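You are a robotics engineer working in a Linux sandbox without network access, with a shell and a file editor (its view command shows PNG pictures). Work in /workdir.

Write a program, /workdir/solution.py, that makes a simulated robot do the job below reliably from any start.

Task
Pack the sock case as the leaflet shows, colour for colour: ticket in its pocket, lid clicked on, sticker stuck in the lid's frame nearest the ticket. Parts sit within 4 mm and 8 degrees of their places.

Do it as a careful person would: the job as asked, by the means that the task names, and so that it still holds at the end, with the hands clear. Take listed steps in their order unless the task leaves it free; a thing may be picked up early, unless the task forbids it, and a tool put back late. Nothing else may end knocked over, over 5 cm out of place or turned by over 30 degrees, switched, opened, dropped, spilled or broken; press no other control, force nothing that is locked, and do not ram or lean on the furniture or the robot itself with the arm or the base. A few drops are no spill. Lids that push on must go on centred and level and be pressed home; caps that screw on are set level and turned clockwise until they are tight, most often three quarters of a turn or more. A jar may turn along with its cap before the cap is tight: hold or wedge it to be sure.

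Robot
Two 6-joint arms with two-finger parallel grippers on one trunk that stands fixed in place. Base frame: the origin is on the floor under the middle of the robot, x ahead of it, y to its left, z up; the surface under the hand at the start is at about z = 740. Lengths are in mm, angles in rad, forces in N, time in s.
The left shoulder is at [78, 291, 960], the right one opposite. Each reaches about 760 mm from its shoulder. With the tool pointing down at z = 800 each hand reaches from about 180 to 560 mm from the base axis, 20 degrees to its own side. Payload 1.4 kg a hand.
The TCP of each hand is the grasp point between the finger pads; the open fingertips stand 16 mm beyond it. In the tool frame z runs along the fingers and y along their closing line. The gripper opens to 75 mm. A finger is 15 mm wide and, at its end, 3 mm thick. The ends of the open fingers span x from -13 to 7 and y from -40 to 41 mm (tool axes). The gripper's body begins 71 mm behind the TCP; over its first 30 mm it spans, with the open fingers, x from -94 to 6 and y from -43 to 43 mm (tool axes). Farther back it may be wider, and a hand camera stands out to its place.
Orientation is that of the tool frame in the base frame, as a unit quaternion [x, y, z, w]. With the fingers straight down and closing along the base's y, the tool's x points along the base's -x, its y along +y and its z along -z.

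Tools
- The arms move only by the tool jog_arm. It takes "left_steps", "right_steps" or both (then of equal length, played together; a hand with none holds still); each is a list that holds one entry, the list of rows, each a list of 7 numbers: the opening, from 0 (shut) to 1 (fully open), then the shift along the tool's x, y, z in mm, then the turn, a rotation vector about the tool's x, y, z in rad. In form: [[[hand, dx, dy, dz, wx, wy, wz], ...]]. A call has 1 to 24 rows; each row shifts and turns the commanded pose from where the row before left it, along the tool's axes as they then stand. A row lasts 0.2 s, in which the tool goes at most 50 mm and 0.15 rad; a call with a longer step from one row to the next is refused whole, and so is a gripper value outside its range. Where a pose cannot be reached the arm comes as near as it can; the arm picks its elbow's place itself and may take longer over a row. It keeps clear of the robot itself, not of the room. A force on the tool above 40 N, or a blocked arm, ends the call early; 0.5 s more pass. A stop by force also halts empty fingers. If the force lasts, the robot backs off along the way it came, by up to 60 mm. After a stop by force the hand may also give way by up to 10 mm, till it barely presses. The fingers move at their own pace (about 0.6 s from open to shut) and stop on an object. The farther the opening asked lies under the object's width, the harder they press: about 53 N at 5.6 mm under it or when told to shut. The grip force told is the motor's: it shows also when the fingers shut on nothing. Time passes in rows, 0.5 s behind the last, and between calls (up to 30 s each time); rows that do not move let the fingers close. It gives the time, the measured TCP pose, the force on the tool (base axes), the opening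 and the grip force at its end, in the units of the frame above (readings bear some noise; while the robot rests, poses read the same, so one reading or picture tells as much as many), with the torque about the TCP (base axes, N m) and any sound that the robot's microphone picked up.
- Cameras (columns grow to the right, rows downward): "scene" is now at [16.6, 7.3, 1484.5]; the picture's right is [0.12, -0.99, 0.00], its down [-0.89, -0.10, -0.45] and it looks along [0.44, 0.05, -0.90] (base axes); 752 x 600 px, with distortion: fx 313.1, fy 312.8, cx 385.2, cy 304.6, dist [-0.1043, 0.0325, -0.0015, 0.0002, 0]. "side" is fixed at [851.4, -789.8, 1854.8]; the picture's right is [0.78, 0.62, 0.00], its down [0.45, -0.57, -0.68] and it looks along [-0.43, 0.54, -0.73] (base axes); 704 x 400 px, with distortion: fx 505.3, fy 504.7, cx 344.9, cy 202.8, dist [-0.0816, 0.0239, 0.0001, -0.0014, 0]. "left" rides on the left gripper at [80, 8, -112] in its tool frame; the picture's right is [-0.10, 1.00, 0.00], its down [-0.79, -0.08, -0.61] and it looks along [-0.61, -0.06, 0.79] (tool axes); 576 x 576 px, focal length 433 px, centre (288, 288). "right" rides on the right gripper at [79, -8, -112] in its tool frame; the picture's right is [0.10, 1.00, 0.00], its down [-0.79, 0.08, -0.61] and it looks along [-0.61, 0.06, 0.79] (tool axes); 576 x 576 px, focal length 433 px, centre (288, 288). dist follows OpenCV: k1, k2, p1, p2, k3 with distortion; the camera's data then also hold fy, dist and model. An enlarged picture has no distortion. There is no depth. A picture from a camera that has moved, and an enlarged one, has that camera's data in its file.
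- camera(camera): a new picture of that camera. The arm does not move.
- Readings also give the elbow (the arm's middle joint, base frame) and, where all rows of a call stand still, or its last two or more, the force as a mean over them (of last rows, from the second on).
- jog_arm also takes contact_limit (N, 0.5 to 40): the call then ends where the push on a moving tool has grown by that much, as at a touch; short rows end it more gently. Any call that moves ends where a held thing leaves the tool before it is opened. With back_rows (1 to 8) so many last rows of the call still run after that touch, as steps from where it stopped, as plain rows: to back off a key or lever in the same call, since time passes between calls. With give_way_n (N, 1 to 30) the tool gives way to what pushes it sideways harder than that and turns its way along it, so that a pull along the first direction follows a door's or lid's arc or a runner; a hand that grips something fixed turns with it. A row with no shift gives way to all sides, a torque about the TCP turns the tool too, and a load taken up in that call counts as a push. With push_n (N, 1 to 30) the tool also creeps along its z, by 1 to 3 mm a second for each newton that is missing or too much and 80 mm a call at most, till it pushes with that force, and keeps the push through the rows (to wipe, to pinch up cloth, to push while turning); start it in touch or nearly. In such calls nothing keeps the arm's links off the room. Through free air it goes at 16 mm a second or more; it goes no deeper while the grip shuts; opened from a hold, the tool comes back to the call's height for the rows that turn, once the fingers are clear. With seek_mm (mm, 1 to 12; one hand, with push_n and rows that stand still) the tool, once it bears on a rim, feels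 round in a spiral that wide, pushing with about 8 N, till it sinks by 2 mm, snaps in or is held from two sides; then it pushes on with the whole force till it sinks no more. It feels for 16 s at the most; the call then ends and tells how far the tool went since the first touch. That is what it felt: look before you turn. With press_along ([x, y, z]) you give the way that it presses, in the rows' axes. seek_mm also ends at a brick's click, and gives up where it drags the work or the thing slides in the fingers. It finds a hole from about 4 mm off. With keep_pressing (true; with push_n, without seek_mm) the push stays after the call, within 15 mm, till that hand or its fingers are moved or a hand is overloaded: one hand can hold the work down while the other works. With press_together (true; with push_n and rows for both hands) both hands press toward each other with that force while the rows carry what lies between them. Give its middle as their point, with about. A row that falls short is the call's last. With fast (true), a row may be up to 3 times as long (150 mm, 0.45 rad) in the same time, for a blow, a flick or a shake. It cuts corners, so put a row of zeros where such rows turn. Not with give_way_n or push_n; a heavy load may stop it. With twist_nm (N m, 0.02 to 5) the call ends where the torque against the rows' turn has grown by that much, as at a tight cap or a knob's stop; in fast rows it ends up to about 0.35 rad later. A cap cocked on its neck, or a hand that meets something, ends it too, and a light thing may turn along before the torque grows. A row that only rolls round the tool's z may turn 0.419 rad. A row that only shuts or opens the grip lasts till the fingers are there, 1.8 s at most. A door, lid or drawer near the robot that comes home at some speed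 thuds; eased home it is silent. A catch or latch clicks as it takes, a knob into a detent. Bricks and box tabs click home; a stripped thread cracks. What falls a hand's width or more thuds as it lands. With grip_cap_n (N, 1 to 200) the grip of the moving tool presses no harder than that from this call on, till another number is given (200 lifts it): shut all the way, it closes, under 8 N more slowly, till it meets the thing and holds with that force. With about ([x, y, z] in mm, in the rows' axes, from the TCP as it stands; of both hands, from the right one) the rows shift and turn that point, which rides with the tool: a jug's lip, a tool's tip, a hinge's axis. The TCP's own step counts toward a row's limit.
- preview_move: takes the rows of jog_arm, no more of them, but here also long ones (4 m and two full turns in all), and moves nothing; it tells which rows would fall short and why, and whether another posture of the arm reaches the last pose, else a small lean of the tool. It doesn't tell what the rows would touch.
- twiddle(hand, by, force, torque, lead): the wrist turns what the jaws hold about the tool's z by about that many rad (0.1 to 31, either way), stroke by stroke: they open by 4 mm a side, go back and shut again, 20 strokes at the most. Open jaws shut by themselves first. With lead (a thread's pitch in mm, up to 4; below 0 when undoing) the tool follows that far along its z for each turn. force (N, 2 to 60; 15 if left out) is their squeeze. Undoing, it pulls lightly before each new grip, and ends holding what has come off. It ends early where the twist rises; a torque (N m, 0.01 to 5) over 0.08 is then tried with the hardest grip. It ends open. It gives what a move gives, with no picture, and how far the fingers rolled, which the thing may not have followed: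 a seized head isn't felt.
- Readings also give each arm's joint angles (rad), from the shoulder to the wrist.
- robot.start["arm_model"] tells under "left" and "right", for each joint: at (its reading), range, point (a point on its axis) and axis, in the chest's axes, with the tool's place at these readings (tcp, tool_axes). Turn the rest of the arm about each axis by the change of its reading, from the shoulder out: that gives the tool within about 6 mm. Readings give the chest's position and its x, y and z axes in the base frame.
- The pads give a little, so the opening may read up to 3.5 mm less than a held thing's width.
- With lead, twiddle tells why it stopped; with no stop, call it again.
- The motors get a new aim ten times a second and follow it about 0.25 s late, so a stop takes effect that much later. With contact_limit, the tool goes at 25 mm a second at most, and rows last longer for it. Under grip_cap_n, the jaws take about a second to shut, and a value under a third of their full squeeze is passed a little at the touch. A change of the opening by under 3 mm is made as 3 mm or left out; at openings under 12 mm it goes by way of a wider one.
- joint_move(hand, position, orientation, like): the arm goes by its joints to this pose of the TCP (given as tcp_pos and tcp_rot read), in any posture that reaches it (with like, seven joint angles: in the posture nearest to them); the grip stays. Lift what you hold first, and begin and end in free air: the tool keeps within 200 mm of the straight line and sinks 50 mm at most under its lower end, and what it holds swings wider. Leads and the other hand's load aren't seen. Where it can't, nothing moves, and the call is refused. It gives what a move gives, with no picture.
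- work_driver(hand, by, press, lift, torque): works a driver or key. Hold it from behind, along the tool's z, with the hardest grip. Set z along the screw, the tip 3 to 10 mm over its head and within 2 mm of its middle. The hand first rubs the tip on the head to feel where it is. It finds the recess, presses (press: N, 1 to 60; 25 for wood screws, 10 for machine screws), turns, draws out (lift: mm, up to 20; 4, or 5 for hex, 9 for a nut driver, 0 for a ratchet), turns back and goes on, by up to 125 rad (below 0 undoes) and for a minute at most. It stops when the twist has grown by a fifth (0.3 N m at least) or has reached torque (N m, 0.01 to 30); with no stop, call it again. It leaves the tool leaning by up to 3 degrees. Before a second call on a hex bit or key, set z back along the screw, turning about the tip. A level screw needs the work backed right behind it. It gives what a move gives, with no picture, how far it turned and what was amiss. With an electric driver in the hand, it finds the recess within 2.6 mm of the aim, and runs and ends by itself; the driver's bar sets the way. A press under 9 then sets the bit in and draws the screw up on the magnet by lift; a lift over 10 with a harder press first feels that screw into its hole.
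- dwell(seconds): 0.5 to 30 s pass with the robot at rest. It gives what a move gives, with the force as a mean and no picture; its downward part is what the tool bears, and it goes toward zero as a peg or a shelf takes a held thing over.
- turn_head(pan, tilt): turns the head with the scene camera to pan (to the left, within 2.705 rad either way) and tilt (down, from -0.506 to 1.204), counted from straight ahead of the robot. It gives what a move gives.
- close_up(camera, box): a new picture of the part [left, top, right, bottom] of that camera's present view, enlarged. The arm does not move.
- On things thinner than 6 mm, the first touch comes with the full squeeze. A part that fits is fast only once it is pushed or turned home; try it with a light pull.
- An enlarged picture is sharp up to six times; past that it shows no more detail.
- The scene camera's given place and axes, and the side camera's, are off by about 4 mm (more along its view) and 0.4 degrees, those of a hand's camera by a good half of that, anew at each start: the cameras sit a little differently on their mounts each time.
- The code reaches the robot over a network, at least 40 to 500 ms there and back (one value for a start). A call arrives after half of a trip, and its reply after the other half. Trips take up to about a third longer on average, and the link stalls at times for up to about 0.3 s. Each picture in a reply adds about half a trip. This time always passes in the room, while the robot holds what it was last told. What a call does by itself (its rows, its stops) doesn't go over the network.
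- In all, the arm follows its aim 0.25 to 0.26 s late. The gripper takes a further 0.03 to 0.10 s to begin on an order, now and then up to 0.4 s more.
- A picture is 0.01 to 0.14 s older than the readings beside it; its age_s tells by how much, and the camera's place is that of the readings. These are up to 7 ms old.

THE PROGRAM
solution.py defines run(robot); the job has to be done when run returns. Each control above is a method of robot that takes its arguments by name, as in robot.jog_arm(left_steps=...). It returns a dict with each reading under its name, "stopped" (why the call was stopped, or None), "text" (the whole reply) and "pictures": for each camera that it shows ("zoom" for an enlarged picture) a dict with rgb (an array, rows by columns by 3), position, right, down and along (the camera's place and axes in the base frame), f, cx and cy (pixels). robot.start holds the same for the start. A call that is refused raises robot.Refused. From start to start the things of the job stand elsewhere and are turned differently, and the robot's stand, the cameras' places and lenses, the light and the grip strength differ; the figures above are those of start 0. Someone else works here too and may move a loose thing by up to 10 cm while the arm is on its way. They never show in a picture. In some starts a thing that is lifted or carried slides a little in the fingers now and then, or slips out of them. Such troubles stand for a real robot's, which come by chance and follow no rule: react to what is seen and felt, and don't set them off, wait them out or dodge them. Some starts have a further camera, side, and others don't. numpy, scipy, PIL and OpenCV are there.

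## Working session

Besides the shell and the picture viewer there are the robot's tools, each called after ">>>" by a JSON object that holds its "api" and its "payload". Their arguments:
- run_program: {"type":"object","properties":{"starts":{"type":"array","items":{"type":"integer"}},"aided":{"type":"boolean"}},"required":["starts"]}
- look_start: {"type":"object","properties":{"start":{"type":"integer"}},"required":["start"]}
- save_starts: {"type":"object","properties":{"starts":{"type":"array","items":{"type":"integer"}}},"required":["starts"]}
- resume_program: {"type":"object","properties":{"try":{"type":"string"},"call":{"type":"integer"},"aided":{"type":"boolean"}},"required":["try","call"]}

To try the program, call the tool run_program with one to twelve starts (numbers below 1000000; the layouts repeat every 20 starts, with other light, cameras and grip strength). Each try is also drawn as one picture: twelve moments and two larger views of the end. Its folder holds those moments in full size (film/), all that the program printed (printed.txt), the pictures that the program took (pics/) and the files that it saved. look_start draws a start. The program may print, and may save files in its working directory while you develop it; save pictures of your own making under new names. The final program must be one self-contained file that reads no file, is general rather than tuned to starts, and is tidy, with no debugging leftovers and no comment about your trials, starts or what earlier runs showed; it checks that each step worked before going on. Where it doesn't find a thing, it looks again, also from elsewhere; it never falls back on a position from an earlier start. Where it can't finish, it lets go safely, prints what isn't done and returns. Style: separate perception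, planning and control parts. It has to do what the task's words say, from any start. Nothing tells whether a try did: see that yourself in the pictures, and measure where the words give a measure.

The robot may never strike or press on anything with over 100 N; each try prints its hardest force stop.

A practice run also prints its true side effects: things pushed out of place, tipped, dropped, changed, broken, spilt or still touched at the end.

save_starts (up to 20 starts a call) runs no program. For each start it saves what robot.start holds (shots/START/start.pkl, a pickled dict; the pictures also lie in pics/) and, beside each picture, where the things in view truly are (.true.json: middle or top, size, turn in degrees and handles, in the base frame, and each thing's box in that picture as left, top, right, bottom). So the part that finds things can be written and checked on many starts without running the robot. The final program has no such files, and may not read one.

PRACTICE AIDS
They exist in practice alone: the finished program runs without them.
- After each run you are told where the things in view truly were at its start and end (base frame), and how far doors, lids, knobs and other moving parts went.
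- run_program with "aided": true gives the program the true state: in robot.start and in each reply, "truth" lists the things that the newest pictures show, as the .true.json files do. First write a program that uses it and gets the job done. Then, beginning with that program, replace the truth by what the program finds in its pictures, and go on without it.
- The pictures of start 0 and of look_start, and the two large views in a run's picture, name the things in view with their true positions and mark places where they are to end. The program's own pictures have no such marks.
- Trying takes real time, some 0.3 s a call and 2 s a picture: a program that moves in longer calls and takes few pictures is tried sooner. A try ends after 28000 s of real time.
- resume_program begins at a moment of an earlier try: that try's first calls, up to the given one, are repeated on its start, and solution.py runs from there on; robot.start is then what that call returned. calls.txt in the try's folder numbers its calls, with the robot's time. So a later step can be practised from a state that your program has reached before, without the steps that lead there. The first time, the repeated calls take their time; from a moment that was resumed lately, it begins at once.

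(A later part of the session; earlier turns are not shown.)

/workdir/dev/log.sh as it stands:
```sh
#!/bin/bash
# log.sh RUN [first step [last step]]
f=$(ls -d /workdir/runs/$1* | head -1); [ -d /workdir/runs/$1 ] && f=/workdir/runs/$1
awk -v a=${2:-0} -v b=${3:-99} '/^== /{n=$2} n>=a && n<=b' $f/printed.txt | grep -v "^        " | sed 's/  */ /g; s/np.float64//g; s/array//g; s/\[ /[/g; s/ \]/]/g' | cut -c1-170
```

```bash
cd /workdir; cat src/j_bench.py src/k_job.py
```

```text
# =============================================================================================
# The job
# =============================================================================================

TRAVEL_HEIGHT = 900.0


def dump(name, view, *pairs):  #D
    im = view.rgb.copy()  #D
    for shape, T in pairs:  #D
        P, uv, n = project_edges(view, shape.seen_from(view, T), T); ok = view.shows(uv)  #D
        off = edge_offsets(view.feature(shape.feature), uv, n, 3, shape.contrast)  #D
        for u, o, s in zip(uv, off, ok):  #D
            if np.abs(u).max() < 3000: cv2.circle(im, (int((u[0]-.5)*16), int((u[1]-.5)*16)), 12, (0,0,255) if not s else (0,255,0) if abs(o) < 1 else (255,0,0), -1, cv2.LINE_AA, 4)  #D
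    dump.n = getattr(dump, "n", 0) + 1  #D
    cv2.imwrite("d%03d_%s.png" % (dump.n, name), im[..., ::-1])  #D
    import pickle; maps, view._maps = view._maps, {}  #D
    pickle.dump((view.__dict__, [T for _, T in pairs]), open("d%03d_%s.pkl" % (dump.n, name), "wb")); view._maps = maps  #D
def xyt(T): return np.round(np.r_[T[:3, 3], rotvec(T[:3, :3]) / DEG], 1)  #D
def tr(label, load, case):  #D
    things = Arm.truth["things"] if isinstance(Arm.truth, dict) else Arm.truth  #D
    mine = inverse(case @ load.place) @ load.pose; R = load.place[:3, :3]; out = ""  #D
    if things:  #D
        divs = [t for t in things if "divider" in t["name"] and t["centre"][1] > case[1, 3] - 100]  #D
        if len(divs) == 5: tr.case = np.r_[np.mean([t["centre"][:2] for t in divs], 0), MAT]  #D
        t = min(things, key=lambda t: np.linalg.norm(np.array(t["centre"]) - load.pose[:3, 3]))  #D
        if hasattr(tr, "case"): out = (np.array(t["centre"]) - tr.case - load.place[:3, 3] - R @ mine[:3, 3], t["tilt"])  #D
    print("   TR", label, np.round(R @ mine[:3, 3], 1), np.round(R @ rotvec(mine[:3, :3]) / DEG, 1), "truth-belief", out)  #D
def tc(label, T, arm=None, case=None):  #D
    if arm is not None and Arm.truth is not None: arm.robot.camera(camera="scene") if 0 else arm.jog([[arm.opening, 0, 0, 0, 0, 0, 0]])  #D
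    things = Arm.truth["things"] if isinstance(Arm.truth, dict) else Arm.truth  #D
    things = [t for t in things or [] if "roll" not in t["name"]]  #D
    if not things: return  #D
    c = apply(T, (0, 0, 21)); t = min(things, key=lambda t: np.linalg.norm(np.array(t["centre"]) - c))  #D
    if "ticket" in t["name"]: c = apply(T, (0, 0, 33))  #D
    print("   TC", label, "belief", np.round(c, 1), "truth-belief", np.round(np.array(t["centre"]) - c, 1), "tilt", round(np.arccos(min(T[2, 2], 1)) / DEG, 1), t.get("tilt"), "yaw", round(heading(T) / DEG, 1), t.get("turn", t.get("yaw")), "" if case is None else xyt(case))  #D
np.set_printoptions(suppress=True, precision=2, linewidth=170)  #D


class Bench:
    """The robot, what it knows of the things before it, and the looks that keep that true."""

    def __init__(self, robot):
        self.robot = robot
        self.left, self.right = self.arms = [Arm(robot, side) for side in ("left", "right")]
        self.scene = SceneCamera(robot)
        self.case = self.leaflet = self.rack = self.lid = self.block = self.shown = None
        self.racked = LONG_DIVIDERS + SHORT_DIVIDERS
        self.loose, self.packed, self.vacated = [], [], []
        self.mat = None
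        self.ticket_in = False
        self.strictness = 1.0

    def park(self, arm):
        side = np.sign(arm.kinematics.base[1])
        place = shift(270, side * 490, 980) @ tool(side * 45 * DEG)
        if np.abs(difference(arm.pose, place)[:3]).max() > 40:
            arm.travel(place, TRAVEL_HEIGHT + 40 * arm.holds())
            arm.restate(arm.kinematics.solve(arm.command))

    def stand_back(self):
        for arm in self.arms:
            try:
                self.park(arm)
            except Trouble:
                arm.come_free()
                self.park(arm)

    def open_hands(self):
        for arm in self.arms:
            if arm.holds():
                arm.grip(arm.gap + 14)

    def obstacles(self, handled=None):
        """What the hands keep clear of; the fingers may go to the handled roll."""
        things = [Obstacle(self.case, CASE_FLANGE, CASE_RIM, hollow=True),
                  Obstacle(self.leaflet, (100, 280), 350)]
        things += [roll_obstacle(self.case @ cell) for cell in self.packed]
        things += [roll_obstacle(roll.T, roll is handled) for roll in self.loose]
        if self.rack is not None:
            things.append(Obstacle(self.rack, (RACK_HALF[0], 114), 46, hollow=True))
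        if self.lid is not None:
            things += [Obstacle(self.lid, LID_HALF, LID_TOP, hollow=True),
                       Obstacle(self.lid, HANDLE_HALF, LID_TOP + HANDLE_HEIGHT, hollow=True)]
        if self.block is not None:
            things.append(Obstacle(self.block @ shift(-4, 14), (34, 59), BLOCK_TOP, hollow=True))
        if self.ticket_in:
            things.append(Obstacle(self.case @ POCKET, (1, TICKET.length / 2), TICKET.height))
        return things

    def hand_views(self, target, distance=330.0):
        """Each hand that is free and can look at a place, with its picture of it."""
        for arm in self.arms:
            toward = np.arctan2(*(target - arm.kinematics.base)[1::-1])
            T = plan_view(arm, target, toward, distance, [] if self.case is None else self.obstacles())
            if T is not None and not arm.holds():
                arm.travel(T, TRAVEL_HEIGHT)
                view = arm.look()
                self.park(arm)
                yield arm, view

    def find(self, what, shape, last, region, half, shares, mark=None, doubt=spread(4, 4, yaw=3)):
        """Finds a thing where it was last seen, else by its mark round the region, also by hand.

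        shares are the parts of its edges that make a find sure, and that are enough at a pinch.
        """
        def inspect(view, T):
            fit = locate(view, shape, T, doubt, draws=2500, keep=6)
            print("  find", what, xyt(fit.T), round(fit.share, 2))  #D
            dump(what, view, (shape, fit.T))  #D
            return fit, view

        def finds():
            if last is not None:
                yield inspect(self.scene.look(last, np.add(half, 25)), last)
            wide, root = self.scene.look(region, np.add(half, (200, 260))), spread(75, 90, yaw=11)
            for _, view in itertools.chain([(None, wide)], self.hand_views(region[:3, 3])):
                for x in search(view, mark or shape, region, root, draws=40000, first=9, keep=3):
                    T = displaced(region, root @ x)
                    yield inspect(self.scene.look(T, np.add(half, 25)), T)
                    if view is not wide:
                        yield inspect(view, T)
                if best[0].share >= shares[1]:
                    return

        best, region = None, region if last is None else last
        for find in finds():
            if best is None or find[0].share > best[0].share:
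                best = find
            if best[0].share >= shares[0]:
                break
        if best[0].share < shares[1]:
            raise Trouble(f"the {what} isn't found")
        self.shown = best[1]
        return best[0].T

    def find_case(self):
        """Finds the case; the first time, it also tells the scene camera's error."""
        first = self.case is None
        doubt = spread(4, 4, 6, 0.5, 0.5, 3) if first else spread(4, 4, yaw=3)
        seen = self.find("case", CASE, self.case, level(480, 0, MAT), (112, 125), (0.72, 0.45), doubt=doubt)
        if first:
            seen, self.scene.correction = corrected_eye(self.shown, seen)
            self.shown.T = self.scene.correction @ self.shown.T
            self.leaflet = seen @ shift(130, -200, TABLE - MAT) @ turn(Y * 25 * DEG) @ shift(100)
            self.mat, self.scene.white = seen, case_white(self.shown, seen)
        self.case = seen

    def find_rack(self):
        self.rack = self.find("rack", rack_shape(self.racked), self.rack, self.case @ shift(-150, -280),
                              (80, 115), (0.66, 0.4), doubt=spread(14, 6, yaw=3))

    def find_lid(self):
        self.lid = self.find("lid", LID, self.lid, self.case @ shift(0, -280), LID_HALF, (0.85, 0.6), HANDLE)

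    def find_block(self):
        self.block = self.find("sticker's block", BLOCK, self.block, self.case @ shift(-150), (45, 75),
                               (0.68, 0.35))

    def roll_views(self):
        """Pictures of where the rolls wait, from the head and then from the hands."""
        yield self.scene.look(self.mat @ shift(-50, 230), (280, 330))
        for _, view in self.hand_views(apply(self.mat, (-20, 260, 40)), 400.0):
            yield view

    def find_rolls(self, wanted=None):
        """Finds the rolls that stand outside the cells; for a wanted colour it looks farther."""
        self.loose = []
        tops = self.mat @ shift(-50, 200, ROLL_HALF + GROOVE_TOP)
        for view in self.roll_views():
            spirals = [(*spiral, sense) for sense in (1, -1)
                       for spiral in find_spirals(view, tops, (330, 420), sense, 0.36)]
            for _, top, sense in sorted(spirals, key=lambda spiral: -spiral[0]):
                known = [roll.T for roll in self.loose] + [self.case @ cell for cell in self.packed]
                if all(np.linalg.norm((T - top)[:2, 3]) > 30 for T in known):
                    self.loose.append(Roll(roll_colour(view, top), top @ shift(z=-GROOVE_TOP), sense))
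            print("  rolls", [(r.colour[:3], *np.round(r.T[:2, 3]).astype(int).tolist()) + ("down",) * (r.sense < 0) for r in self.loose])  #D
            if wanted is None or self.standing(wanted):
                return

    def standing(self, colour):
        return [roll for roll in self.loose if roll.colour == colour]

    def ground(self, point):
        """The height of what a loose roll rests on: the dividers, the mat or the table beyond it."""
        if (np.abs(apply(inverse(self.case), point)[:2]) < CASE_INNER).all():
            return MAT + CASE_FLOOR + LONG_DIVIDERS[0].height
        return MAT if apply(inverse(self.mat), point)[0] < MAT_EDGE else TABLE

    def find_lying_roll(self, colour):
        """The pose of a roll that lies on its side."""
        for view in self.roll_views():
            for roll in self.loose:
                view.cover(roll_outline(roll.T), 2)
            found = find_lying(view, self.mat @ shift(-50, 200, 20), (330, 420), colour, self.ground)
            fit, T = max(found, key=lambda roll: roll[0], default=(0, None))
            print("  lying", fit, T is not None and xyt(T)[:3])  #D
            if fit > 0.72 * self.strictness ** 0.5:
                near = self.scene.look(pose(p=T[:3, 3] - 30 * Z), (70, 70))
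                print("  top", top_evidence(near, T), top_evidence(view, T)); dump("lying", near)  #D
                return T if top_evidence(near, T) + top_evidence(view, T) > 0 else T @ turn(Y * np.pi)
        raise Trouble(f"no {colour} roll is found")

    def free_spots(self):
        """Places on the mat where rolls have stood, the inmost first."""
        stood = np.array(self.vacated + [apply(self.mat, (-60, 260, 0))[:2]])
        stood = stood[np.argsort(np.linalg.norm(stood - stood.mean(0), axis=1))]
        things = self.obstacles()
        return sorted(stood, key=lambda spot: -min(60, *(o.distance(np.r_[spot, MAT + 20]) for o in things)))[:6]

    def sight(self, arm, view, shape, T, root, what, least, **options):
        """Finds a thing in a hand's picture, near where it is expected; root is that pose's doubt."""
        fit = locate(view, shape, T, combined(arm.doubt(T[:3, 3]), root), **options)
        print("   sight", what, round(fit.share, 2), fit.count, xyt(inverse(T) @ fit.T))  #D
        dump(what, view, (shape, fit.T))  #D
        if fit.share < least * self.strictness:
            raise Trouble(f"the {arm.side} hand's camera doesn't show the {what} where it should be")
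        return fit

    def sight_case(self, arm, view, covered=(), least=0.6, doubt=1.0):
        """The case's pose as a hand's camera shows it, but for the bodies that cover it."""
        for points in list(covered) + [roll_outline(self.case @ cell) for cell in self.packed] + [
                roll_outline(roll.T) for roll in self.loose]:
            view.cover(points)
        root = doubt * spread(1, 1, yaw=0.5)
        return self.sight(arm, view, CASE, self.case, root, "case", least, draws=2500).T

    def sight_rack(self, arm, view):
        """The rack's pose as a hand's camera shows it; its long edges would hide a shift along them."""
        shape = rack_shape(self.racked)
        fit = self.sight(arm, view, shape, self.rack, spread(2, 2, yaw=1), "rack", 0.35)
        other = locate(view, shape, fit.T, spread(1, 40, 1, yaw=2, axes=fit.T))
        if other.score > fit.score + 20 and np.linalg.norm((other.T - fit.T)[:3, 3]) > 10:
            raise Trouble("the rack has been moved")
        return fit.T

    def sight_lid(self, arm, least=0.55):
        return self.sight(arm, arm.look(), LID, self.lid, spread(2, 2, 1, yaw=0.5), "lid", least).T

    def calibrate(self, arm):
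        """Learns the arm's errors from views of the case, and its camera's from its fingers."""
        centre = apply(self.case, (0, 0, 30))
        toward = np.arctan2(*(centre - arm.kinematics.base)[1::-1])
        square = heading(self.case)
        across = square - np.sign(arm.kinematics.base[1]) * np.pi / 2
        sights = []
        for yaw, distance in ((toward, 330), (square, 280), (across, 300), (toward, 240)):
            T = plan_view(arm, centre, yaw, distance, self.obstacles())
            if T is None:
                continue
            arm.travel(T, TRAVEL_HEIGHT)
            view = arm.look()
            fit = locate(view, CASE, self.case, arm.doubt(self.case[:3, 3]),
                         draws=4000 if sights else 20000, first=14 if sights else 25, keep=6)
            print("  cal", xyt(T)[:3], round(fit.share, 2), fit.count, np.round(difference(self.case, fit.T) * [1, 1, 1, 57, 57, 57], 1))  #D
            dump("cal", view, (CASE, fit.T))  #D
            if fit.share < 0.5:
                continue
            eye, arm.white = self.case @ inverse(fit.T) @ view.T, case_white(view, fit.T)
            B = carry(arm.pose[:3, 3] - fit.T[:3, 3])
            sights.append((arm.q, eye, 4 * B @ fit.cov @ B.T, view))
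            arm.calibration.learn(arm.q, eye @ inverse(arm.mount), sights[-1][2])
        if len(sights) < 2:
            raise Trouble(f"the {arm.side} hand's camera doesn't show the case")
        for *_, view in sights:
            view.T, view.mask = arm.given_mount, np.zeros_like(view.mask)
        fingers = refine([sight[3] for sight in sights], finger_shape(arm.gap), np.eye(4),
                         spread(3, 3, 3), reaches=(16, 12, 8, 5, 3, 2, 2))
        print("  fingers", xyt(fingers.T)[:3], round(fingers.share, 2))  #D
        arm.mount = inverse(fingers.T) @ arm.given_mount
        arm.calibration = Calibration(arm.kinematics)
        for q, eye, cov, _ in sights:
            arm.calibration.learn(q, eye @ inverse(arm.mount), cov)
        print("  offsets", arm.calibration.offsets / DEG)  #D




class Load:
    """A thing in a hand: its pose there, its place in the case's frame, and where it was taken."""

    def __init__(self, arm, held, place, widths):
        self.arm, self.held, self.place, self.thinnest = arm, held, place, widths[0]
        self.as_taken, self.source = held, arm.pose
        self.unseen = 0

    @property
    def pose(self):
        return self.arm.pose @ self.held

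    def kept(self):
        """Paper is too thin to be felt; it counts as lost when it has twice not been seen."""
        return self.arm.holds() and self.arm.gap >= self.thinnest and (self.thinnest > 0 or self.unseen < 2)

    def hand(self, T):
        """The hand's pose that brings the thing to T."""
        return T @ inverse(self.held)

    def check(self, view, shape, what, slip, least=0.5):
        """Measures anew where the thing lies in the hand; slip is its doubt in the hand's axes."""
        if not self.kept():
            raise Trouble(f"the {what} has slipped out of the {self.arm.side} hand")
        hand = self.arm.pose
        T = hand @ self.as_taken
        root = carry(T[:3, 3] - hand[:3, 3]) @ spread(*slip, axes=hand)
        fit, slid = (locate(view, shape, T, scale * root, draws=2500, first=10) for scale in (1, 3))
        print("   held", round(fit.share, 2), round(fit.score), xyt(inverse(T) @ fit.T), "|", round(slid.share, 2), round(slid.score), xyt(inverse(T) @ slid.T))  #D
        if slid.score > fit.score + 7:
            fit = slid
        dump("held", view, (shape, fit.T))  #D
        if fit.share < least:
            self.unseen += 1
            raise Trouble(f"the {what} isn't seen in the {self.arm.side} hand")
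        self.held = inverse(hand) @ fit.T

    def put_back(self):
        self.arm.travel(raised(self.source, 45), TRAVEL_HEIGHT + 30)
        self.arm.move(raised(self.source, 2), step=5, free=False)
        self.arm.grip(self.arm.gap + 14)
        self.arm.move(raised(self.source, 45), step=10, free=False)


def feasible(move, what):
    print("  plan", what, move.arm.side, round(move.merit, 2), "pitch", round(np.arccos(-move.pick[2, 2]) / DEG))  #D
    if move.merit <= -0.1:
        raise Trouble(f"no hand can move the {what}")
    return move


def close_on(arm, T, axes, widths, what, force=200.0, within=(0.8, 2, 1.5, 1.5, 0.7, 0.6)):
    """Lowers the open hand to a grasp and shuts it; returns where it stood just before."""
    opened = arm.opening * arm.FULL_GAP
    arm.move(raised(T, 22), step=10)
    arm.settle(raised(T, 22), 2 * np.array(within), axes=axes, tries=4)
    arm.move(T, step=8)
    if (arm.pose - T)[2, 3] < 7:
        arm.settle(T, within, axes=axes, tries=7)
    if np.linalg.norm(difference(arm.pose, T)[:3]) > 5:
        arm.failures.append(T)
        raise Trouble(f"the fingers don't get round the {what}")
    before = arm.pose
    arm.grip(0, force)
    print("   gap", arm.gap, xyt(inverse(T) @ arm.pose))  #D
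    if not widths[0] < arm.gap < widths[1]:
        arm.grip(opened)
        raise Trouble(f"the fingers missed the {what}")
    return before


def pinched(hand, T, grasp):
    """The pose in the hand of a thing at T, which the shutting fingers centre and square up."""
    off = difference(grasp, inverse(T) @ hand)
    return inverse(displaced(grasp, off * (0, 1, 1, 1, 0, 0)))


class Preparation:
    """Finds the things, learns the arms' errors, and slides within reach what lies beyond it."""

    name = "the things found and within reach"

    def __init__(self, bench):
        self.bench, self.calibrated = bench, []
        self.goals = None

    def take(self):
        bench = self.bench
        bench.find_case()
        bench.find_rack()
        bench.find_lid()
        bench.find_block()
        bench.find_rolls()
        for arm in bench.arms:
            if arm not in self.calibrated:
                bench.calibrate(arm)
                self.calibrated.append(arm)
                bench.park(arm)
        if self.goals is None:
            self.goals = plan_room(bench.arms, bench.case, bench.lid, bench.rack, bench.block,
                                   bench.obstacles())
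        while self.goals:
            what, goal = self.goals[0]
            {"case": self.slide_case, "lid": self.slide_lid, "rack": self.slide_rack}[what](goal)
            self.goals.pop(0)

    def slide(self, move, sight, T, gap, widths, what):
        """Slides a thing at T over the mat."""
        arm = feasible(move, what).arm
        arm.grip(gap)
        arm.travel(raised(move.pick, 45), TRAVEL_HEIGHT)
        seen = sight(arm) @ inverse(T)
        close_on(arm, seen @ move.pick, np.eye(4), widths, what, within=(1.5, 1.5, 1.5, 2, 2, 2))
        try:
            arm.drag(seen @ move.place)
            print("   slid", xyt(inverse(seen @ move.place) @ arm.pose))  #D
            arm.relax()
        finally:
            arm.grip(gap)
        arm.move(raised(arm.pose, 30), step=10, free=False)
        self.bench.park(arm)

    def slide_case(self, goal):
        bench = self.bench
        self.slide(plan_case_slide(bench.arms, bench.case, goal, bench.obstacles()),
                   lambda arm: bench.sight_case(arm, arm.look()), bench.case, RIM_GAP, (0.5, 6), "case")
        bench.case = goal
        bench.find_case()

    def slide_lid(self, goal):
        bench = self.bench
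        self.slide(plan_lid(bench.arms, bench.lid, [goal], (40, 40), bench.obstacles()),
                   bench.sight_lid, bench.lid, HANDLE_GAP, HANDLE_WIDTHS, "lid")
        bench.lid = goal
        bench.find_lid()

    def slide_rack(self, goal):
        bench = self.bench
        self.slide(plan_rack_slide(bench.arms, bench.rack, bench.racked[1], goal, bench.obstacles()),
                   lambda arm: bench.sight_rack(arm, arm.look()), bench.rack, CARD_GAP, DIVIDER_WIDTHS, "rack")
        bench.rack = goal
        bench.find_rack()

    def done(self):
        return self.goals == []
```

```bash
cd /workdir; cat src/l_cards.py src/m_rolls.py
```

```text
class CardStep:
    """A card goes from the rack into a narrow place, its near corner first."""

    WIDTHS = DIVIDER_WIDTHS

    def __init__(self, bench, card, places, mouth, play):
        self.bench, self.card, self.places, self.mouth, self.play = bench, card, places, mouth, play
        self.name = f"the {card.name} in its place"
        self.released = False
        self.amiss = None

    def take(self):
        bench, card = self.bench, self.card
        if self.released and self.done():
            return None
        bench.find_case()
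        if self.amiss is None:
            bench.find_rack()
        source = bench.rack @ card.in_rack if self.amiss is None else bench.case @ self.amiss
        move = feasible(plan_card(bench.arms, card, source, [bench.case @ T for T in self.places],
                                  bench.obstacles()), card.name)
        arm, grasp = move.arm, inverse(source) @ move.pick
        arm.grip(CARD_GAP)
        arm.travel(raised(move.pick, 50), TRAVEL_HEIGHT)
        source = self.sight(arm, arm.look())
        tc("source", source)  #D
        hand = close_on(arm, source @ grasp, source, self.WIDTHS, card.name)
        bench.racked = [other for other in bench.racked if other is not card]
        self.released = False
        load = Load(arm, pinched(hand, source, grasp), inverse(bench.case) @ move.place @ inverse(grasp),
                    self.WIDTHS)
        arm.move(raised(arm.pose, 35), step=8, free=False)
        tc("lifted", load.pose, arm)  #D
        return load

    def sight(self, arm, view):
        """The card's pose, in the rack or where it stands amiss, as a hand's camera shows it."""
        bench, card = self.bench, self.card
        if self.amiss is None:
            shape, T = card.racked, bench.sight_rack(arm, view) @ card.in_rack
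        else:
            shape, T = card.top, bench.sight_case(arm, view, least=0.45) @ self.amiss
        fit = locate(view, shape, T, spread(1, 1, 0.5, 0.3, 0.5, 0.4, T), draws=1500, first=8)
        print("   racked", round(fit.share, 2), fit.count, xyt(inverse(T) @ fit.T))  #D
        dump("racked", view, (shape, fit.T))  #D
        if fit.share < 0.4 * bench.strictness:
            raise Trouble(f"the {card.name} isn't seen where it should stand")
        return fit.T

    def corner(self, load):
        """The card's near lower corner."""
        return shift(y=np.sign(inverse(load.held)[1, 3]) * self.card.length / 2)

    def aim(self, load, case, gap, height, tilt=0.0, side=0.0, swing=0.0):
        """The hand's pose with the card's near lower corner that far from its end of the place.

        The far end is higher by tilt and to the side by swing.
        """
        corner, length = self.corner(load), self.card.length
        end = np.sign(corner[1, 3])
        return load.hand(case @ load.place @ shift(side, end * (self.play - gap), height) @ corner
                         @ turn(end * np.array([-tilt, 0, swing]) / length) @ inverse(corner))

    def where(self, load, case):
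        """The gap and the height of the card's near lower corner."""
        corner = self.corner(load)
        _, along, height = (inverse(case @ load.place @ corner) @ load.pose @ corner)[:3, 3]
        print("   at", np.round([_, self.play - along * np.sign(corner[1, 3]), height], 1), xyt(inverse(case @ load.place) @ load.pose)[3:], load.arm.force)  #D
        return self.play - along * np.sign(corner[1, 3]), height

    def sight_case(self, load, view, doubt=1.0):
        return self.bench.sight_case(load.arm, view, [apply(load.pose, self.card.corners())], doubt=doubt)

    def steady(self, load, case, T, within, tries=8):
        return load.arm.settle(T, within, (load.held @ self.corner(load))[:3, 3], case @ load.place, tries)

    def seat(self, load, case, gap):
        """Pushes the card home and lets go, unless it is held up."""
        arm = load.arm
        arm.move(self.aim(load, case, gap, -7), step=5, free=False)
        if self.where(load, case)[1] > 10:
            return False
        tc("seated", load.pose, arm)  #D
        arm.relax()
        arm.grip(CARD_GAP)
        self.released = True
        arm.move(raised(arm.pose, 30), step=10, free=False)
        return True

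    def done(self):
        """Looks whether the card is down; if it stands amiss, notes how."""
        bench, card = self.bench, self.card
        if not self.released:
            return False
        bench.find_case()
        seat, half = bench.case @ self.places[0], card.length / 2
        guesses = [seat] + [seat @ shift(y=y) @ turn(-X * np.sign(y) * np.arcsin(self.mouth / card.length))
                            @ shift(y=-y) for y in (-half, half) if self.mouth < half]
        fits = [locate(bench.shown, card.top, T, spread(1, 1, 3, 1.5, 0.5, 0.5, T), draws=1500, first=8)
                for T in guesses]
        fit = max(fits, key=lambda fit: fit.score + 12 * (fit is fits[0]))
        off = np.linalg.norm(apply(inverse(seat) @ fit.T, card.corners()) - card.corners(), axis=1).max()
        print("  seated", round(fit.share, 2), xyt(inverse(seat) @ fit.T), round(off, 1), [round(f.score) for f in fits])  #D
        dump("seated", bench.shown, (card.top, fit.T))  #D
        if fit.share < 0.35 * bench.strictness:
            raise Trouble(f"the {card.name} isn't seen in the case")
        self.amiss = inverse(bench.case) @ fit.T if off > 12 else None
        return self.amiss is None


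class DividerStep(CardStep):
    """The near corner goes under the rim and up to the wall; then the far end clears its wall."""

    TILT = 22.0

    def __init__(self, bench, card, place, gate):
        self.between_guides = abs(place[0, 0]) > 0.5
        span = CASE_INNER[1] if self.between_guides else CASE_INNER[0]
        super().__init__(bench, card, either_way(place), CASE_RIM - CASE_FLOOR, span - card.length / 2)
        self.gate = gate

    def put(self, load):
        bench, arm, mouth = self.bench, load.arm, self.mouth
        arm.travel(self.aim(load, bench.case, 4, mouth + 16, self.TILT), TRAVEL_HEIGHT + 15)
        view = arm.look()
        load.check(view, self.card.held, self.card.name, (2, 0.5, 1.2, 0.5, 0.9, 0.12), 0.3)
        case = self.sight_case(load, view)
        tc("hover", load.pose, arm, case)  #D

        def aim(*where, **options):
            return self.aim(load, case, *where, **options)

        arm.move(aim(4, mouth + 5, self.TILT), step=5)
        self.steady(load, case, aim(4, mouth + 5, self.TILT), (0.8, 1, 1.5, 0.7, 0.7, 0.3))
        arm.move(aim(4, mouth - 8, self.TILT), step=4, free=False)
        self.steady(load, case, aim(4, mouth - 8, self.TILT), (1, 2, 8, 1.5, 1.5, 0.4), 3)
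        self.where(load, case)  #D
        arm.move(aim(-3, mouth - 8, self.TILT), aim(-2.5, mouth - 9), step=3, free=False)
        gap, height = self.where(load, case)
        if height > mouth - 2:
            raise Trouble(f"the {self.card.name} is held up at the rim")
        case = self.sight_case(load, arm.look(), 2.0)
        gap = min(self.where(load, case)[0], 1.5) + 0.4 * (not self.between_guides)
        for sweep in (1.5, 3.0, 4.5):
            arm.move(aim(gap, self.gate), step=4, free=False)
            self.steady(load, case, aim(gap, self.gate), (0.7, 3, 5, 1, 1, 0.25), 5)
            sides = sweep * np.array([0, 1, -1, 1, -1, 0])
            arm.move(*[aim(gap - 0.7, self.gate - 4 - 2 * k, side=0 if self.between_guides else side,
                           swing=1.5 * side if self.between_guides else 0)
                       for k, side in enumerate(sides)], step=2, free=False)
            if self.where(load, case)[1] < self.gate - 6 and self.seat(load, case, gap):
                return
        raise Trouble(f"the {self.card.name} doesn't go down")


class TicketStep(CardStep):
    """The ticket is measured in the hand over the bare mat, where it shows best."""

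    TILT, WIDTHS = 12.0, PAPER_WIDTHS

    def __init__(self, bench):
        super().__init__(bench, TICKET, [POCKET], POCKET_TOP - POCKET[2, 3], SLOT_HALF - TICKET.length / 2)

    def put(self, load):
        bench, arm, mouth = self.bench, load.arm, self.mouth
        over = self.aim(load, bench.case, 7, mouth + 18, self.TILT)
        beside = bench.case @ shift(-32, 70 * np.sign(arm.kinematics.base[1]), 25) @ inverse(bench.case)
        arm.travel(beside @ over, TRAVEL_HEIGHT + 15)
        load.check(arm.look(), TICKET.held, "ticket", (1.5, 0.4, 1.2, 0.6, 1, 0.5), 0.35)
        tc("beside", load.pose, arm)  #D
        arm.move(raised(over, 25), over, step=10)
        case = self.sight_case(load, arm.look())
        tc("hover", load.pose, arm, case)  #D

        def aim(*where, **options):
            return self.aim(load, case, *where, **options)

        for sweep in (1.0, 2.2, 3.5):
            arm.move(aim(7, mouth + 5, self.TILT), step=4, free=False)
            self.steady(load, case, aim(7, mouth + 5, self.TILT), (0.5, 1.5, 1.5, 1, 1, 0.6))
            arm.move(*[aim(7, mouth + 1 - 1.7 * k, self.TILT, side=sweep * side)
                       for k, side in enumerate((0, 1, -1, 1, -1, 0))], step=2, free=False)
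            self.where(load, case)  #D
            arm.move(aim(-2.5, mouth - 8, self.TILT), aim(-2, mouth - 9), aim(-1, mouth - 15), step=3, free=False)
            gap, height = self.where(load, case)
            if height < mouth - 7 and self.seat(load, case, gap + 0.5):
                bench.ticket_in = True
                return
        raise Trouble("the ticket doesn't go into its pocket")


class RollsStep:
    """The rolls go into their cells, those first that stand ready; nudged ones are centred again."""

    name = "the rolls in the middle of their cells"

    def __init__(self, bench, cells):
        self.bench, self.drift = bench, np.zeros(3)
        self.cells = [CellStep(bench, colour, cell, self.drift) for colour, cell in cells]
        self.open = list(self.cells)

    def take(self):
        bench = self.bench
        bench.find_rolls()
        while self.open:
            keep(bench, self, 18 - len(self.open))  #D
            cell = min(self.open, key=lambda cell: not cell.ready())
            print("==", 18 - len(self.open), cell.name, max(a.time for a in bench.arms))  #D
            self.open.remove(cell)
            if not cell.ready():
                bench.find_rolls(cell.colour)
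            if cell.ready() or perform(bench, RightingStep(bench, cell.colour)):
                perform(bench, cell)

    def done(self):
        print("== 18 recheck")  #D
        self.open = [cell for cell in self.cells if not cell.done()]
        return not self.open


class CellStep:
    """A roll of one colour goes into the middle of its cell; drift is how far rolls tend to land off."""

    def __init__(self, bench, colour, cell, drift):
        self.bench, self.colour, self.cell, self.drift = bench, colour, cell, drift
        self.what, self.name = f"{colour} roll", f"a {colour} roll in its cell"
        self.released = self.off = None
        self.sense, self.fresh, self.tolerance = 1, False, 2.3

    def ready(self):
        return bool(self.released or self.bench.standing(self.colour))

    def take(self):
        if self.released and self.off is None and self.done():
            return None
        return self.centre() if self.released else self.fetch()

    def fetch(self):
        bench, what = self.bench, self.what
        bench.find_case()
        bench.find_rolls(self.colour)
        if not self.ready():
            raise Trouble(f"no standing {what} is found")
        target = apply(bench.case, self.cell[:3, 3] - self.drift)
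        move, roll = max(((plan_roll(bench.arms, roll.T[:3, 3], [target], bench.obstacles(roll)), roll)
                          for roll in bench.standing(self.colour)), key=lambda choice: choice[0].score)
        arm, grasp, self.sense = feasible(move, what).arm, inverse(roll.T) @ move.pick, roll.sense
        arm.grip(ROLL_GAPS[0])
        arm.travel(raised(move.pick, 50), TRAVEL_HEIGHT)
        view = arm.look()
        seen = bench.sight(arm, view, roll_shape(view, roll.T, roll.sense), roll.T, spread(2, 2, 1, yaw=4),
                           what, 0.3).T
        aim = pose(p=(seen - roll.T)[:3, 3]) @ move.pick
        hand = close_on(arm, aim, aim, ROLL_WIDTHS, what, ROLL_GRIP, (2, 1.5, 2, 1.2, 1.2, 5))
        held = inverse(hand) @ pose(roll.T[:3, :3], seen[:3, 3])
        held[1, 3] = 0
        bench.loose.remove(roll)
        bench.vacated.append(roll.T[:2, 3])
        return Load(arm, held, inverse(bench.case) @ move.place @ inverse(grasp), ROLL_WIDTHS)

    def put(self, load):
        bench, arm = self.bench, load.arm
        arm.travel(load.hand(raised(bench.case @ load.place, 76)), TRAVEL_HEIGHT)
        view = arm.look()
        load.check(view, roll_shape(view, load.pose, self.sense), self.what, (2.5, 0.5, 2.5, 0.5, 1, 2),
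                   0.25 * bench.strictness)
        case = bench.sight_case(arm, view, [roll_outline(load.pose)])
        seat = load.hand(case @ load.place)
        arm.move(raised(seat, 49), step=8)
        arm.settle(raised(seat, 49), (1.2, 1.2, 2, 1.5, 1.5, 8), load.held[:3, 3])
        arm.move(raised(seat, 10), step=8, free=False)
        if (arm.pose - seat)[2, 3] > 25:
            raise Trouble(f"the {self.what} doesn't go into its cell")
        bench.packed.append(self.cell)
        self.fresh = True
        self.set_down(arm, load.held[:3, 3], seat)

    def set_down(self, arm, middle, seat, *way):
        """Lets the roll go just over its seat; middle is its point in the hand."""
        try:
            if way:
                arm.move(*way, step=2, free=False)
            arm.settle(raised(seat, 3.5), (0.8, 0.8, 1.5, 1.5, 1.5, 8), middle, tries=6)
        finally:
            self.released = arm, middle, inverse(self.bench.case) @ raised(arm.pose, (seat - arm.pose)[2, 3])
            arm.grip(ROLL_GAPS[1])
        arm.move(raised(arm.pose, 35), step=10, free=False)

    def centre(self):
        """Takes the roll again much as it was let go, and shifts it by what it lies off."""
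        (arm, middle, hand), case = self.released, self.bench.case
        off, self.off = self.off, None
        arm.grip(ROLL_GAPS[1])
        arm.travel(raised(case @ hand, 35), TRAVEL_HEIGHT)
        grasp = raised(case @ hand, 5)
        close_on(arm, grasp, grasp, ROLL_WIDTHS, self.what, ROLL_GRIP, (1, 1, 2, 1.2, 1.2, 3))
        seat = pose(p=-case[:3, :3] @ off) @ arm.pose
        self.set_down(arm, middle, seat, raised(seat, 5))
        self.released = arm, middle, shift(z=-5) @ self.released[2]

    def views(self):
        """Pictures of the case, each with the case's pose in it: the head's, then the hands'."""
        bench = self.bench
        bench.find_case()
        yield bench.shown, bench.case
        for arm, view in bench.hand_views(apply(bench.case @ self.cell, Z * ROLL_HALF), 260.0):
            mask = view.mask.copy()
            case, view.mask = bench.sight_case(arm, view, least=0.4), mask
            yield view, case

    def done(self):
        """Looks at the cell; notes by how much its roll lies off, or that it is empty."""
        if self.released is None:
            return False
        for view, case in self.views():
            top = case @ self.cell @ shift(z=GROOVE_TOP)
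            tops = find_spirals(view, top, (8, 8), self.sense)
            print("  cell", [(round(float(a), 2), xyt(inverse(top) @ T)[:2], roll_colour(view, T) if view.white is not None else "") for a, T in tops], self.drift)  #D
            if tops:
                break
        else:
            self.bench.packed = [cell for cell in self.bench.packed if cell is not self.cell]
            self.released = None
            return False
        off = (inverse(top) @ tops[0][1])[:3, 3]
        self.drift += 0.25 * off * self.fresh
        self.fresh = False
        if np.linalg.norm(off) > self.tolerance:
            self.off = off
            self.tolerance = min(self.tolerance + 0.2, 3.3)
            return False
        self.tolerance = max(self.tolerance, 2.9)
        return True


class RightingStep:
    """A roll that lies on its side is stood up on the mat."""

    def __init__(self, bench, colour):
        self.bench, self.colour = bench, colour
        self.what, self.name = f"lying {colour} roll", f"a {colour} roll stood up"

    def take(self):
        bench = self.bench
        source = bench.find_lying_roll(self.colour)
        spots = bench.free_spots()
        arm = min(bench.arms, key=lambda arm: np.linalg.norm(arm.kinematics.base - source[:3, 3])
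                  + np.linalg.norm(arm.kinematics.base[:2] - spots[0]))
        move, target = plan_righting(arm, source, spots, bench.obstacles())
        feasible(move, self.what)
        arm.grip(arm.FULL_GAP)
        arm.travel(raised(move.pick, 55), TRAVEL_HEIGHT)
        view = arm.look()
        fit, seen = refine_lying(view, source, 18)
        print("   sight", fit, xyt(inverse(source) @ seen), "to", xyt(target)); dump("lying", view)  #D
        if fit < 0.6 * bench.strictness:
            raise Trouble(f"the {arm.side} hand's camera doesn't show the {self.what} where it should be")
        aim = pose(p=(seen - source)[:3, 3]) @ move.pick
        hand = close_on(arm, aim, aim, ROLL_WIDTHS, self.what, ROLL_GRIP, (2.5, 2.5, 2.5, 2.5, 2.5, 2.5))
        held = inverse(hand) @ aim @ inverse(move.place) @ target
        held[1, 3] = 0
        return Load(arm, held, inverse(bench.case) @ target, ROLL_WIDTHS)

    def put(self, load):
        arm, hand = load.arm, load.hand(self.bench.case @ load.place)
        arm.travel(raised(hand, 30), TRAVEL_HEIGHT + 20)
        arm.move(raised(hand, -3), step=4, free=False)
        print("   down", xyt(inverse(self.bench.case @ load.place) @ load.pose), arm.force)  #D
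        arm.look()  #D
        arm.relax()
        arm.grip(arm.FULL_GAP)
        arm.move(raised(arm.pose, 55), step=8, free=False)

    def done(self):
        self.bench.find_rolls()
        return bool(self.bench.standing(self.colour))
```

```bash
cd /workdir; cat src/n_lid.py src/o_run.py
```

```text
class LidStep:
    """The lid goes over the nearest corner of the case first, then down level, and is pressed home."""

    name = "the lid clicked on"

    def __init__(self, bench):
        self.bench, self.clicked = bench, False

    def take(self):
        bench = self.bench
        bench.find_case()
        bench.find_lid()
        move = feasible(plan_lid(bench.arms, bench.lid, either_way(bench.case @ shift(z=LID_SEAT)),
                                 LID_LIFTS, bench.obstacles()), "lid")
        arm, grasp = move.arm, inverse(bench.lid) @ move.pick
        arm.grip(HANDLE_GAP)
        arm.travel(raised(move.pick, 55), TRAVEL_HEIGHT)
        lid = bench.sight_lid(arm)
        hand = close_on(arm, lid @ grasp, lid, HANDLE_WIDTHS, "lid's handle", within=(1, 2, 1.2, 0.8, 0.8, 0.8))
        return Load(arm, pinched(hand, lid, grasp), inverse(bench.case) @ move.place @ inverse(grasp),
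                    HANDLE_WIDTHS)

    def put(self, load):
        bench, arm = self.bench, load.arm
        signs = np.sign(apply(inverse(bench.case), arm.kinematics.base)) * (1, 1, 0)
        corner = pose(p=signs * (*CASE_OUTER, 0) + Z * LID_SEAT)

        def aim(case, out, height, rise):
            """The lid's leading corner that far out and over the rim, its neighbours higher by rise."""
            tilt = rise / 2 * np.array([-signs[1] / CASE_OUTER[1], signs[0] / CASE_OUTER[0], 0])
            return load.hand(case @ pose(p=out * signs + Z * (CASE_RIM - LID_SEAT + height)) @ corner
                             @ turn(tilt) @ inverse(corner) @ load.place)

        over = aim(bench.case, 0, 32, 0)
        arm.carry(over, over[2, 3] + 8)
        view = arm.look()
        load.check(view, LID, "lid", (2, 0.5, 1.5, 0.6, 1.5, 0.6))
        case = bench.sight_case(arm, view, least=0.2)
        centre = load.held[:3, 3]
        clicks = arm.clicks
        arm.move(aim(case, 3, 4, 10), step=5)
        arm.settle(aim(case, 3, 4, 10), (0.8, 0.8, 1.2, 0.4, 0.4, 0.25), centre, case)
        arm.move(aim(case, 3, -6, 10), step=3, free=False)
        arm.settle(aim(case, 3, -6, 10), (1.2, 1.2, 1.2, 0.5, 0.5, 0.3), centre, case, 3)
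        bench.scene.look(bench.case, (135, 150), 100)  #D
        arm.move(aim(case, -2.5, -6, 10), aim(case, -2, -8, 0), aim(case, 0, -13, 0), step=2.5, free=False)
        print("   down", xyt(inverse(case @ load.place) @ load.pose), arm.force)  #D
        heights = apply(inverse(case @ load.place) @ load.pose, lattice((-90, 90), (-120, 120), (0,)))[:, 2]
        if heights.max() > 10.5:
            raise Trouble("the lid rests on the case's rim")
        try:
            arm.press(35 if arm.clicks == clicks else 12, centre)
            self.clicked = arm.clicks > clicks
            print("   snap", self.clicked, xyt(inverse(case @ load.place) @ load.pose), arm.force)  #D
        finally:
            arm.grip(HANDLE_GAP)
        bench.lid = bench.case @ load.place
        arm.look()  #D
        arm.move(raised(arm.pose, 35), step=10, free=False)

    def done(self):
        bench = self.bench
        bench.find_case()
        bench.find_lid()
        print("  lid", xyt(inverse(bench.case) @ bench.lid))  #D
        return self.clicked and np.linalg.norm((bench.lid - bench.case)[:2, 3]) < 8


class StickerStep:
    """The sticker is peeled off its block by its free end, laid far end first, and pressed."""

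    name = "the sticker stuck in its frame"
    PEEL_TILT, LAY_TILT, FREE = 60 * DEG, 30 * DEG, 55.0

    def __init__(self, bench):
        self.bench = bench
        self.laid = self.pressed = False

    def frame(self, lid):
        """The lid's frame that is nearest the ticket, in the case's sense."""
        back = np.sign(lid[:3, 0] @ self.bench.case[:3, 0])
        return lid @ turn(Z * np.pi * (back < 0)) @ shift(-FRAME_X, 0, LID_TOP)

    def take(self):
        bench, arm = self.bench, self.bench.left
        if self.laid:
            if not self.pressed:
                self.press()
            return None
        bench.find_lid()
        bench.find_block()
        source = locate(bench.shown, STICKER, bench.block @ STICKER_ON_BLOCK, spread(4, 4, yaw=3)).T
        print("  sticker", xyt(inverse(bench.block) @ source))  #D

        def hand(y, z, gap):
            return scooping(source, self.PEEL_TILT, y, z, gap)

        arm.grip(STICKER_GAP)
        arm.travel(hand(48, 22, STICKER_GAP), TRAVEL_HEIGHT + 30)
        source = bench.sight(arm, arm.look(), STICKER, source, spread(2, 2, 1, yaw=1), "sticker", 0.5).T
        arm.move(hand(44, 8, STICKER_GAP), hand(31, -14, STICKER_GAP), step=5)
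        arm.settle(hand(28, -14, STICKER_GAP), (1.2, 1.2, 1.5, 1.5, 1.5, 1.5))
        arm.move(hand(22, 0, 30), step=4, gap=30, free=False, grip_cap_n=20)
        arm.move(hand(15, 7, 0), step=4, gap=0, free=False)
        arm.grip(0, 20)
        print("   gap", arm.gap, xyt(inverse(hand(15, 7, 0)) @ arm.pose))  #D
        arm.move(hand(4, 25, 0), hand(-6, 44, 0), hand(0, 75, 0), step=4, free=False)
        return Load(arm, inverse(scooping(np.eye(4), 0, self.FREE - STICKER_HALF[1], 0, 0)), None, PAPER_WIDTHS)

    def aim(self, load, frame, height, free=None):
        """The hand with the sticker tipped up about its far end, or with only a free length off the lid."""
        far, lying = shift(y=-STICKER_HALF[1]), 0 if free is None else self.FREE - free
        return load.hand(frame @ shift(0, lying, height) @ far @ turn(X * self.LAY_TILT)
                         @ shift(y=-lying) @ inverse(far))

    def error(self, load, frame, shape, T):
        """How the sticker, expected at T, lies off in the frame's plane, as the head's camera shows it.

        frame and T are poses by the hand's reckoning.
        """
        bench = self.bench
        shown = self.frame(bench.lid)
        view, true = bench.scene.look(shown @ shift(z=-10), (60, 80), 60), shown @ inverse(frame)
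        cover_gripper(view, true @ load.arm.pose, 0)
        fit = locate(view, shape, true @ T, spread(3, 3, yaw=2.5, axes=shown), draws=2000)
        print("   sticker off", round(fit.share, 2), fit.count, xyt(inverse(shown) @ fit.T @ inverse(true @ T) @ shown), xyt(inverse(frame) @ T))  #D
        dump("stheld", view, (shape, fit.T))  #D
        if fit.share < 0.4 * bench.strictness:
            load.unseen += 1
            raise Trouble("the sticker isn't seen in the hand")
        return inverse(shown) @ fit.T @ inverse(true @ T) @ shown

    def put(self, load):
        bench, arm = self.bench, load.arm
        arm.travel(self.aim(load, self.frame(bench.lid), 25), TRAVEL_HEIGHT)
        frame = target = self.frame(bench.sight_lid(arm, 0.4))
        tip = apply(load.held, (0, -STICKER_HALF[1], 0))
        arm.move(self.aim(load, frame, 6), step=4)
        target = frame @ inverse(self.error(load, frame, STICKER, load.pose)) @ shift(y=2.5)
        for attempt in range(4):
            arm.settle(self.aim(load, target, 6), (0.7, 0.7, 1.2, 1, 1, 0.7), tip, tries=6)
            arm.move(self.aim(load, target, -1), self.aim(load, target, 0, 20), step=2.5, free=False)
            print("   lying", xyt(inverse(target) @ arm.pose @ inverse(self.aim(load, target, 0, 20)) @ target))  #D
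            off = self.error(load, frame, STICKER_END, frame)
            if attempt == 3 or np.linalg.norm(off[:2, 3]) < 1.8 and abs(heading(off)) < 3.5 * DEG:
                break
            arm.move(self.aim(load, target, 0), self.aim(load, target, 14), step=3, free=False)
            target = target @ inverse(off)
            arm.move(self.aim(load, target, 6), step=3, free=False)
        arm.grip(14)
        self.laid = True
        arm.move(frame @ shift(0, 25, 4) @ inverse(frame) @ arm.pose, step=3, free=False)
        arm.move(raised(arm.pose, 50), free=False)
        bench.stand_back(); self.done()  #D
        self.press()

    def press(self):
        """Presses the sticker down with the shut fingertips, from its far end to its near one."""
        bench = self.bench
        bench.stand_back()
        frame = self.frame(bench.lid)
        spots = apply(frame, [(9 * (-1) ** k, y, 0) for k, y in enumerate(np.linspace(-30, 30, 9))])
        move = feasible(plan_press(bench.arms, spots[0], spots[-1], bench.obstacles()), "fingertips onto the sticker")
        arm = move.arm
        arm.grip(0)
        arm.travel(raised(move.pick, 40), TRAVEL_HEIGHT)
        seen = bench.sight_lid(arm, 0.3) @ inverse(bench.lid)
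        for spot in spots:
            hand = seen @ pose(p=spot - spots[0]) @ move.pick
            arm.move(raised(hand, 9), step=8, free=False)
            arm.move(raised(hand, -13), step=4, free=False)
            print("   pressed", xyt(inverse(hand) @ arm.pose)[:3], arm.force)  #D
            arm.move(raised(hand, 12), step=8, free=False)
        arm.move(raised(arm.pose, 30), free=False)
        self.pressed = True
        arm.grip(CARD_GAP)

    def done(self):
        bench = self.bench
        bench.find_lid()
        frame = self.frame(bench.lid)
        fit = locate(bench.shown, STICKER, frame, spread(4, 4, yaw=4))
        off = inverse(frame) @ fit.T
        print("  sticker", round(fit.share, 2), xyt(off))  #D
        dump("stuck", bench.shown, (STICKER, fit.T))  #D
        return (self.pressed and fit.share > 0.4 and np.linalg.norm(off[:2, 3]) < 4
                and abs(heading(off)) < 8 * DEG)
def leaflet_steps(bench):
    """The steps in the leaflet's order; its rows of rolls run from the back, each from the left."""
    rows = (("teal", "white", "white", "teal"), ("red", "yellow", "red", "yellow"),
            ("black", "black", "blue", "blue"))
    steps = [Preparation(bench)]
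    steps += [DividerStep(bench, card, level(x, 0, CASE_FLOOR), 38)
              for card, x in zip(LONG_DIVIDERS, (29, -29))]
    steps += [DividerStep(bench, card, level(0, y, CASE_FLOOR, np.pi / 2), 27)
              for card, y in zip(SHORT_DIVIDERS, (58, 0, -58))]
    cells = [(colour, shift(x, y, CASE_FLOOR + ROLL_HALF))
             for x, row in zip((58, 0, -58), rows) for y, colour in zip((87, 29, -29, -87), row)]
    return steps + [RollsStep(bench, cells), TicketStep(bench), LidStep(bench), StickerStep(bench)]


def perform(bench, step, attempts=8):
    """Takes, puts and looks till the step is seen to be done; after trouble it looks afresh."""
    load, troubles = None, 0
    for _ in range(attempts):
        bench.strictness = 1.0 if troubles < 2 else 0.65
        try:
            if load is not None and load.kept():
                bench.stand_back()
                bench.find_case()
            else:
                bench.open_hands()
                bench.stand_back()
                load = step.take()
            if load is not None:
                step.put(load)
            bench.stand_back()
            if step.done():
                return True
        except (Trouble, bench.robot.Refused) as trouble:
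            print(f"Working on {step.name}: {trouble}")
            troubles += 1
    try:
        if load is not None and load.kept():
            load.put_back()
        bench.stand_back()
    except (Trouble, bench.robot.Refused) as trouble:
        print(f"Clearing the hands: {trouble}")
    return False


def run(robot):
    bench = Bench(robot)
    steps = leaflet_steps(bench)
    import pickle; pickle.dump(robot.start, open("start.pkl", "wb"))  #D
    for index, step in enumerate(steps):
        label = index + 12 * (index > 6)  #D
        if ONLY and label not in ONLY: continue  #D
        print("==", label, step.name, max(a.time for a in bench.arms))  #D
        keep(bench, steps[6], label)  #D
        if not perform(bench, step):
            print("Not done:", "; ".join(step.name for step in steps[index:]))
            return
    print("The case is packed.")


ONLY = None  #D
def keep(bench, rolls, index):  #D
    import pickle  #D
    skip = ("robot", "kinematics", "calibration", "trail")  #D
    arms = [({k: v for k, v in a.__dict__.items() if k not in skip}, {k: v for k, v in a.calibration.__dict__.items() if k not in skip}, a.trail.__dict__) for a in bench.arms]  #D
    state = {k: v for k, v in bench.__dict__.items() if k not in ("robot", "left", "right", "arms", "scene", "racked", "loose", "shown")}  #D
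    state["rolls"] = [(s.released and (s.released[0].side, *s.released[1:]), s.sense, s.tolerance) for s in rolls.cells]  #D
    state["drift"], state["white"] = rolls.drift, bench.scene.white  #D
    pickle.dump((arms, state, bench.scene.correction, [c.slot for c in bench.racked], max(a.time for a in bench.arms)), open("state%02d.pkl" % index, "wb"))  #D
```

```bash
cd /workdir; dev/log.sh 031_start29 6 18 | grep -v "settle\|drag" | grep -n "==\|lying\|Working\|rolls\|top" | cut -c1-220 | tail -50
```

```text
516: lying 0 False
517:Working on a yellow roll stood up: no yellow roll is found
518: lying 0 False
519: lying 0 False
520: lying 0 False
521:Working on a yellow roll stood up: no yellow roll is found
522: lying 0 False
523: lying 0 False
524: lying 0 False
525:Working on a yellow roll stood up: no yellow roll is found
526:== 18 recheck
549: rolls []
550:== 17 a yellow roll in its cell 2956.3
551: rolls []
552: rolls []
553: rolls []
554: lying 0 False
555: lying 0 False
556: lying 0 False
557:Working on a yellow roll stood up: no yellow roll is found
558: lying 0 False
559: lying 0 False
560: lying 0 False
561:Working on a yellow roll stood up: no yellow roll is found
562: lying 0 False
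563: lying 0 False
564: lying 0 False
565:Working on a yellow roll stood up: no yellow roll is found
566: lying 0 False
567: lying 0 False
568: lying 0 False
569:Working on a yellow roll stood up: no yellow roll is found
570: lying 0 False
571: lying 0 False
572: lying 0 False
573:Working on a yellow roll stood up: no yellow roll is found
574: lying 0 False
575: lying 0 False
576: lying 0 False
577:Working on a yellow roll stood up: no yellow roll is found
578: lying 0 False
579: lying 0 False
580: lying 0 False
581:Working on a yellow roll stood up: no yellow roll is found
582: lying 0 False
583: lying 0 False
584: lying 0 False
585:Working on a yellow roll stood up: no yellow roll is found
586:== 18 recheck
609:Not done: the rolls in the middle of their cells; the ticket in its place; the lid clicked on; the sticker stuck in its frame
```

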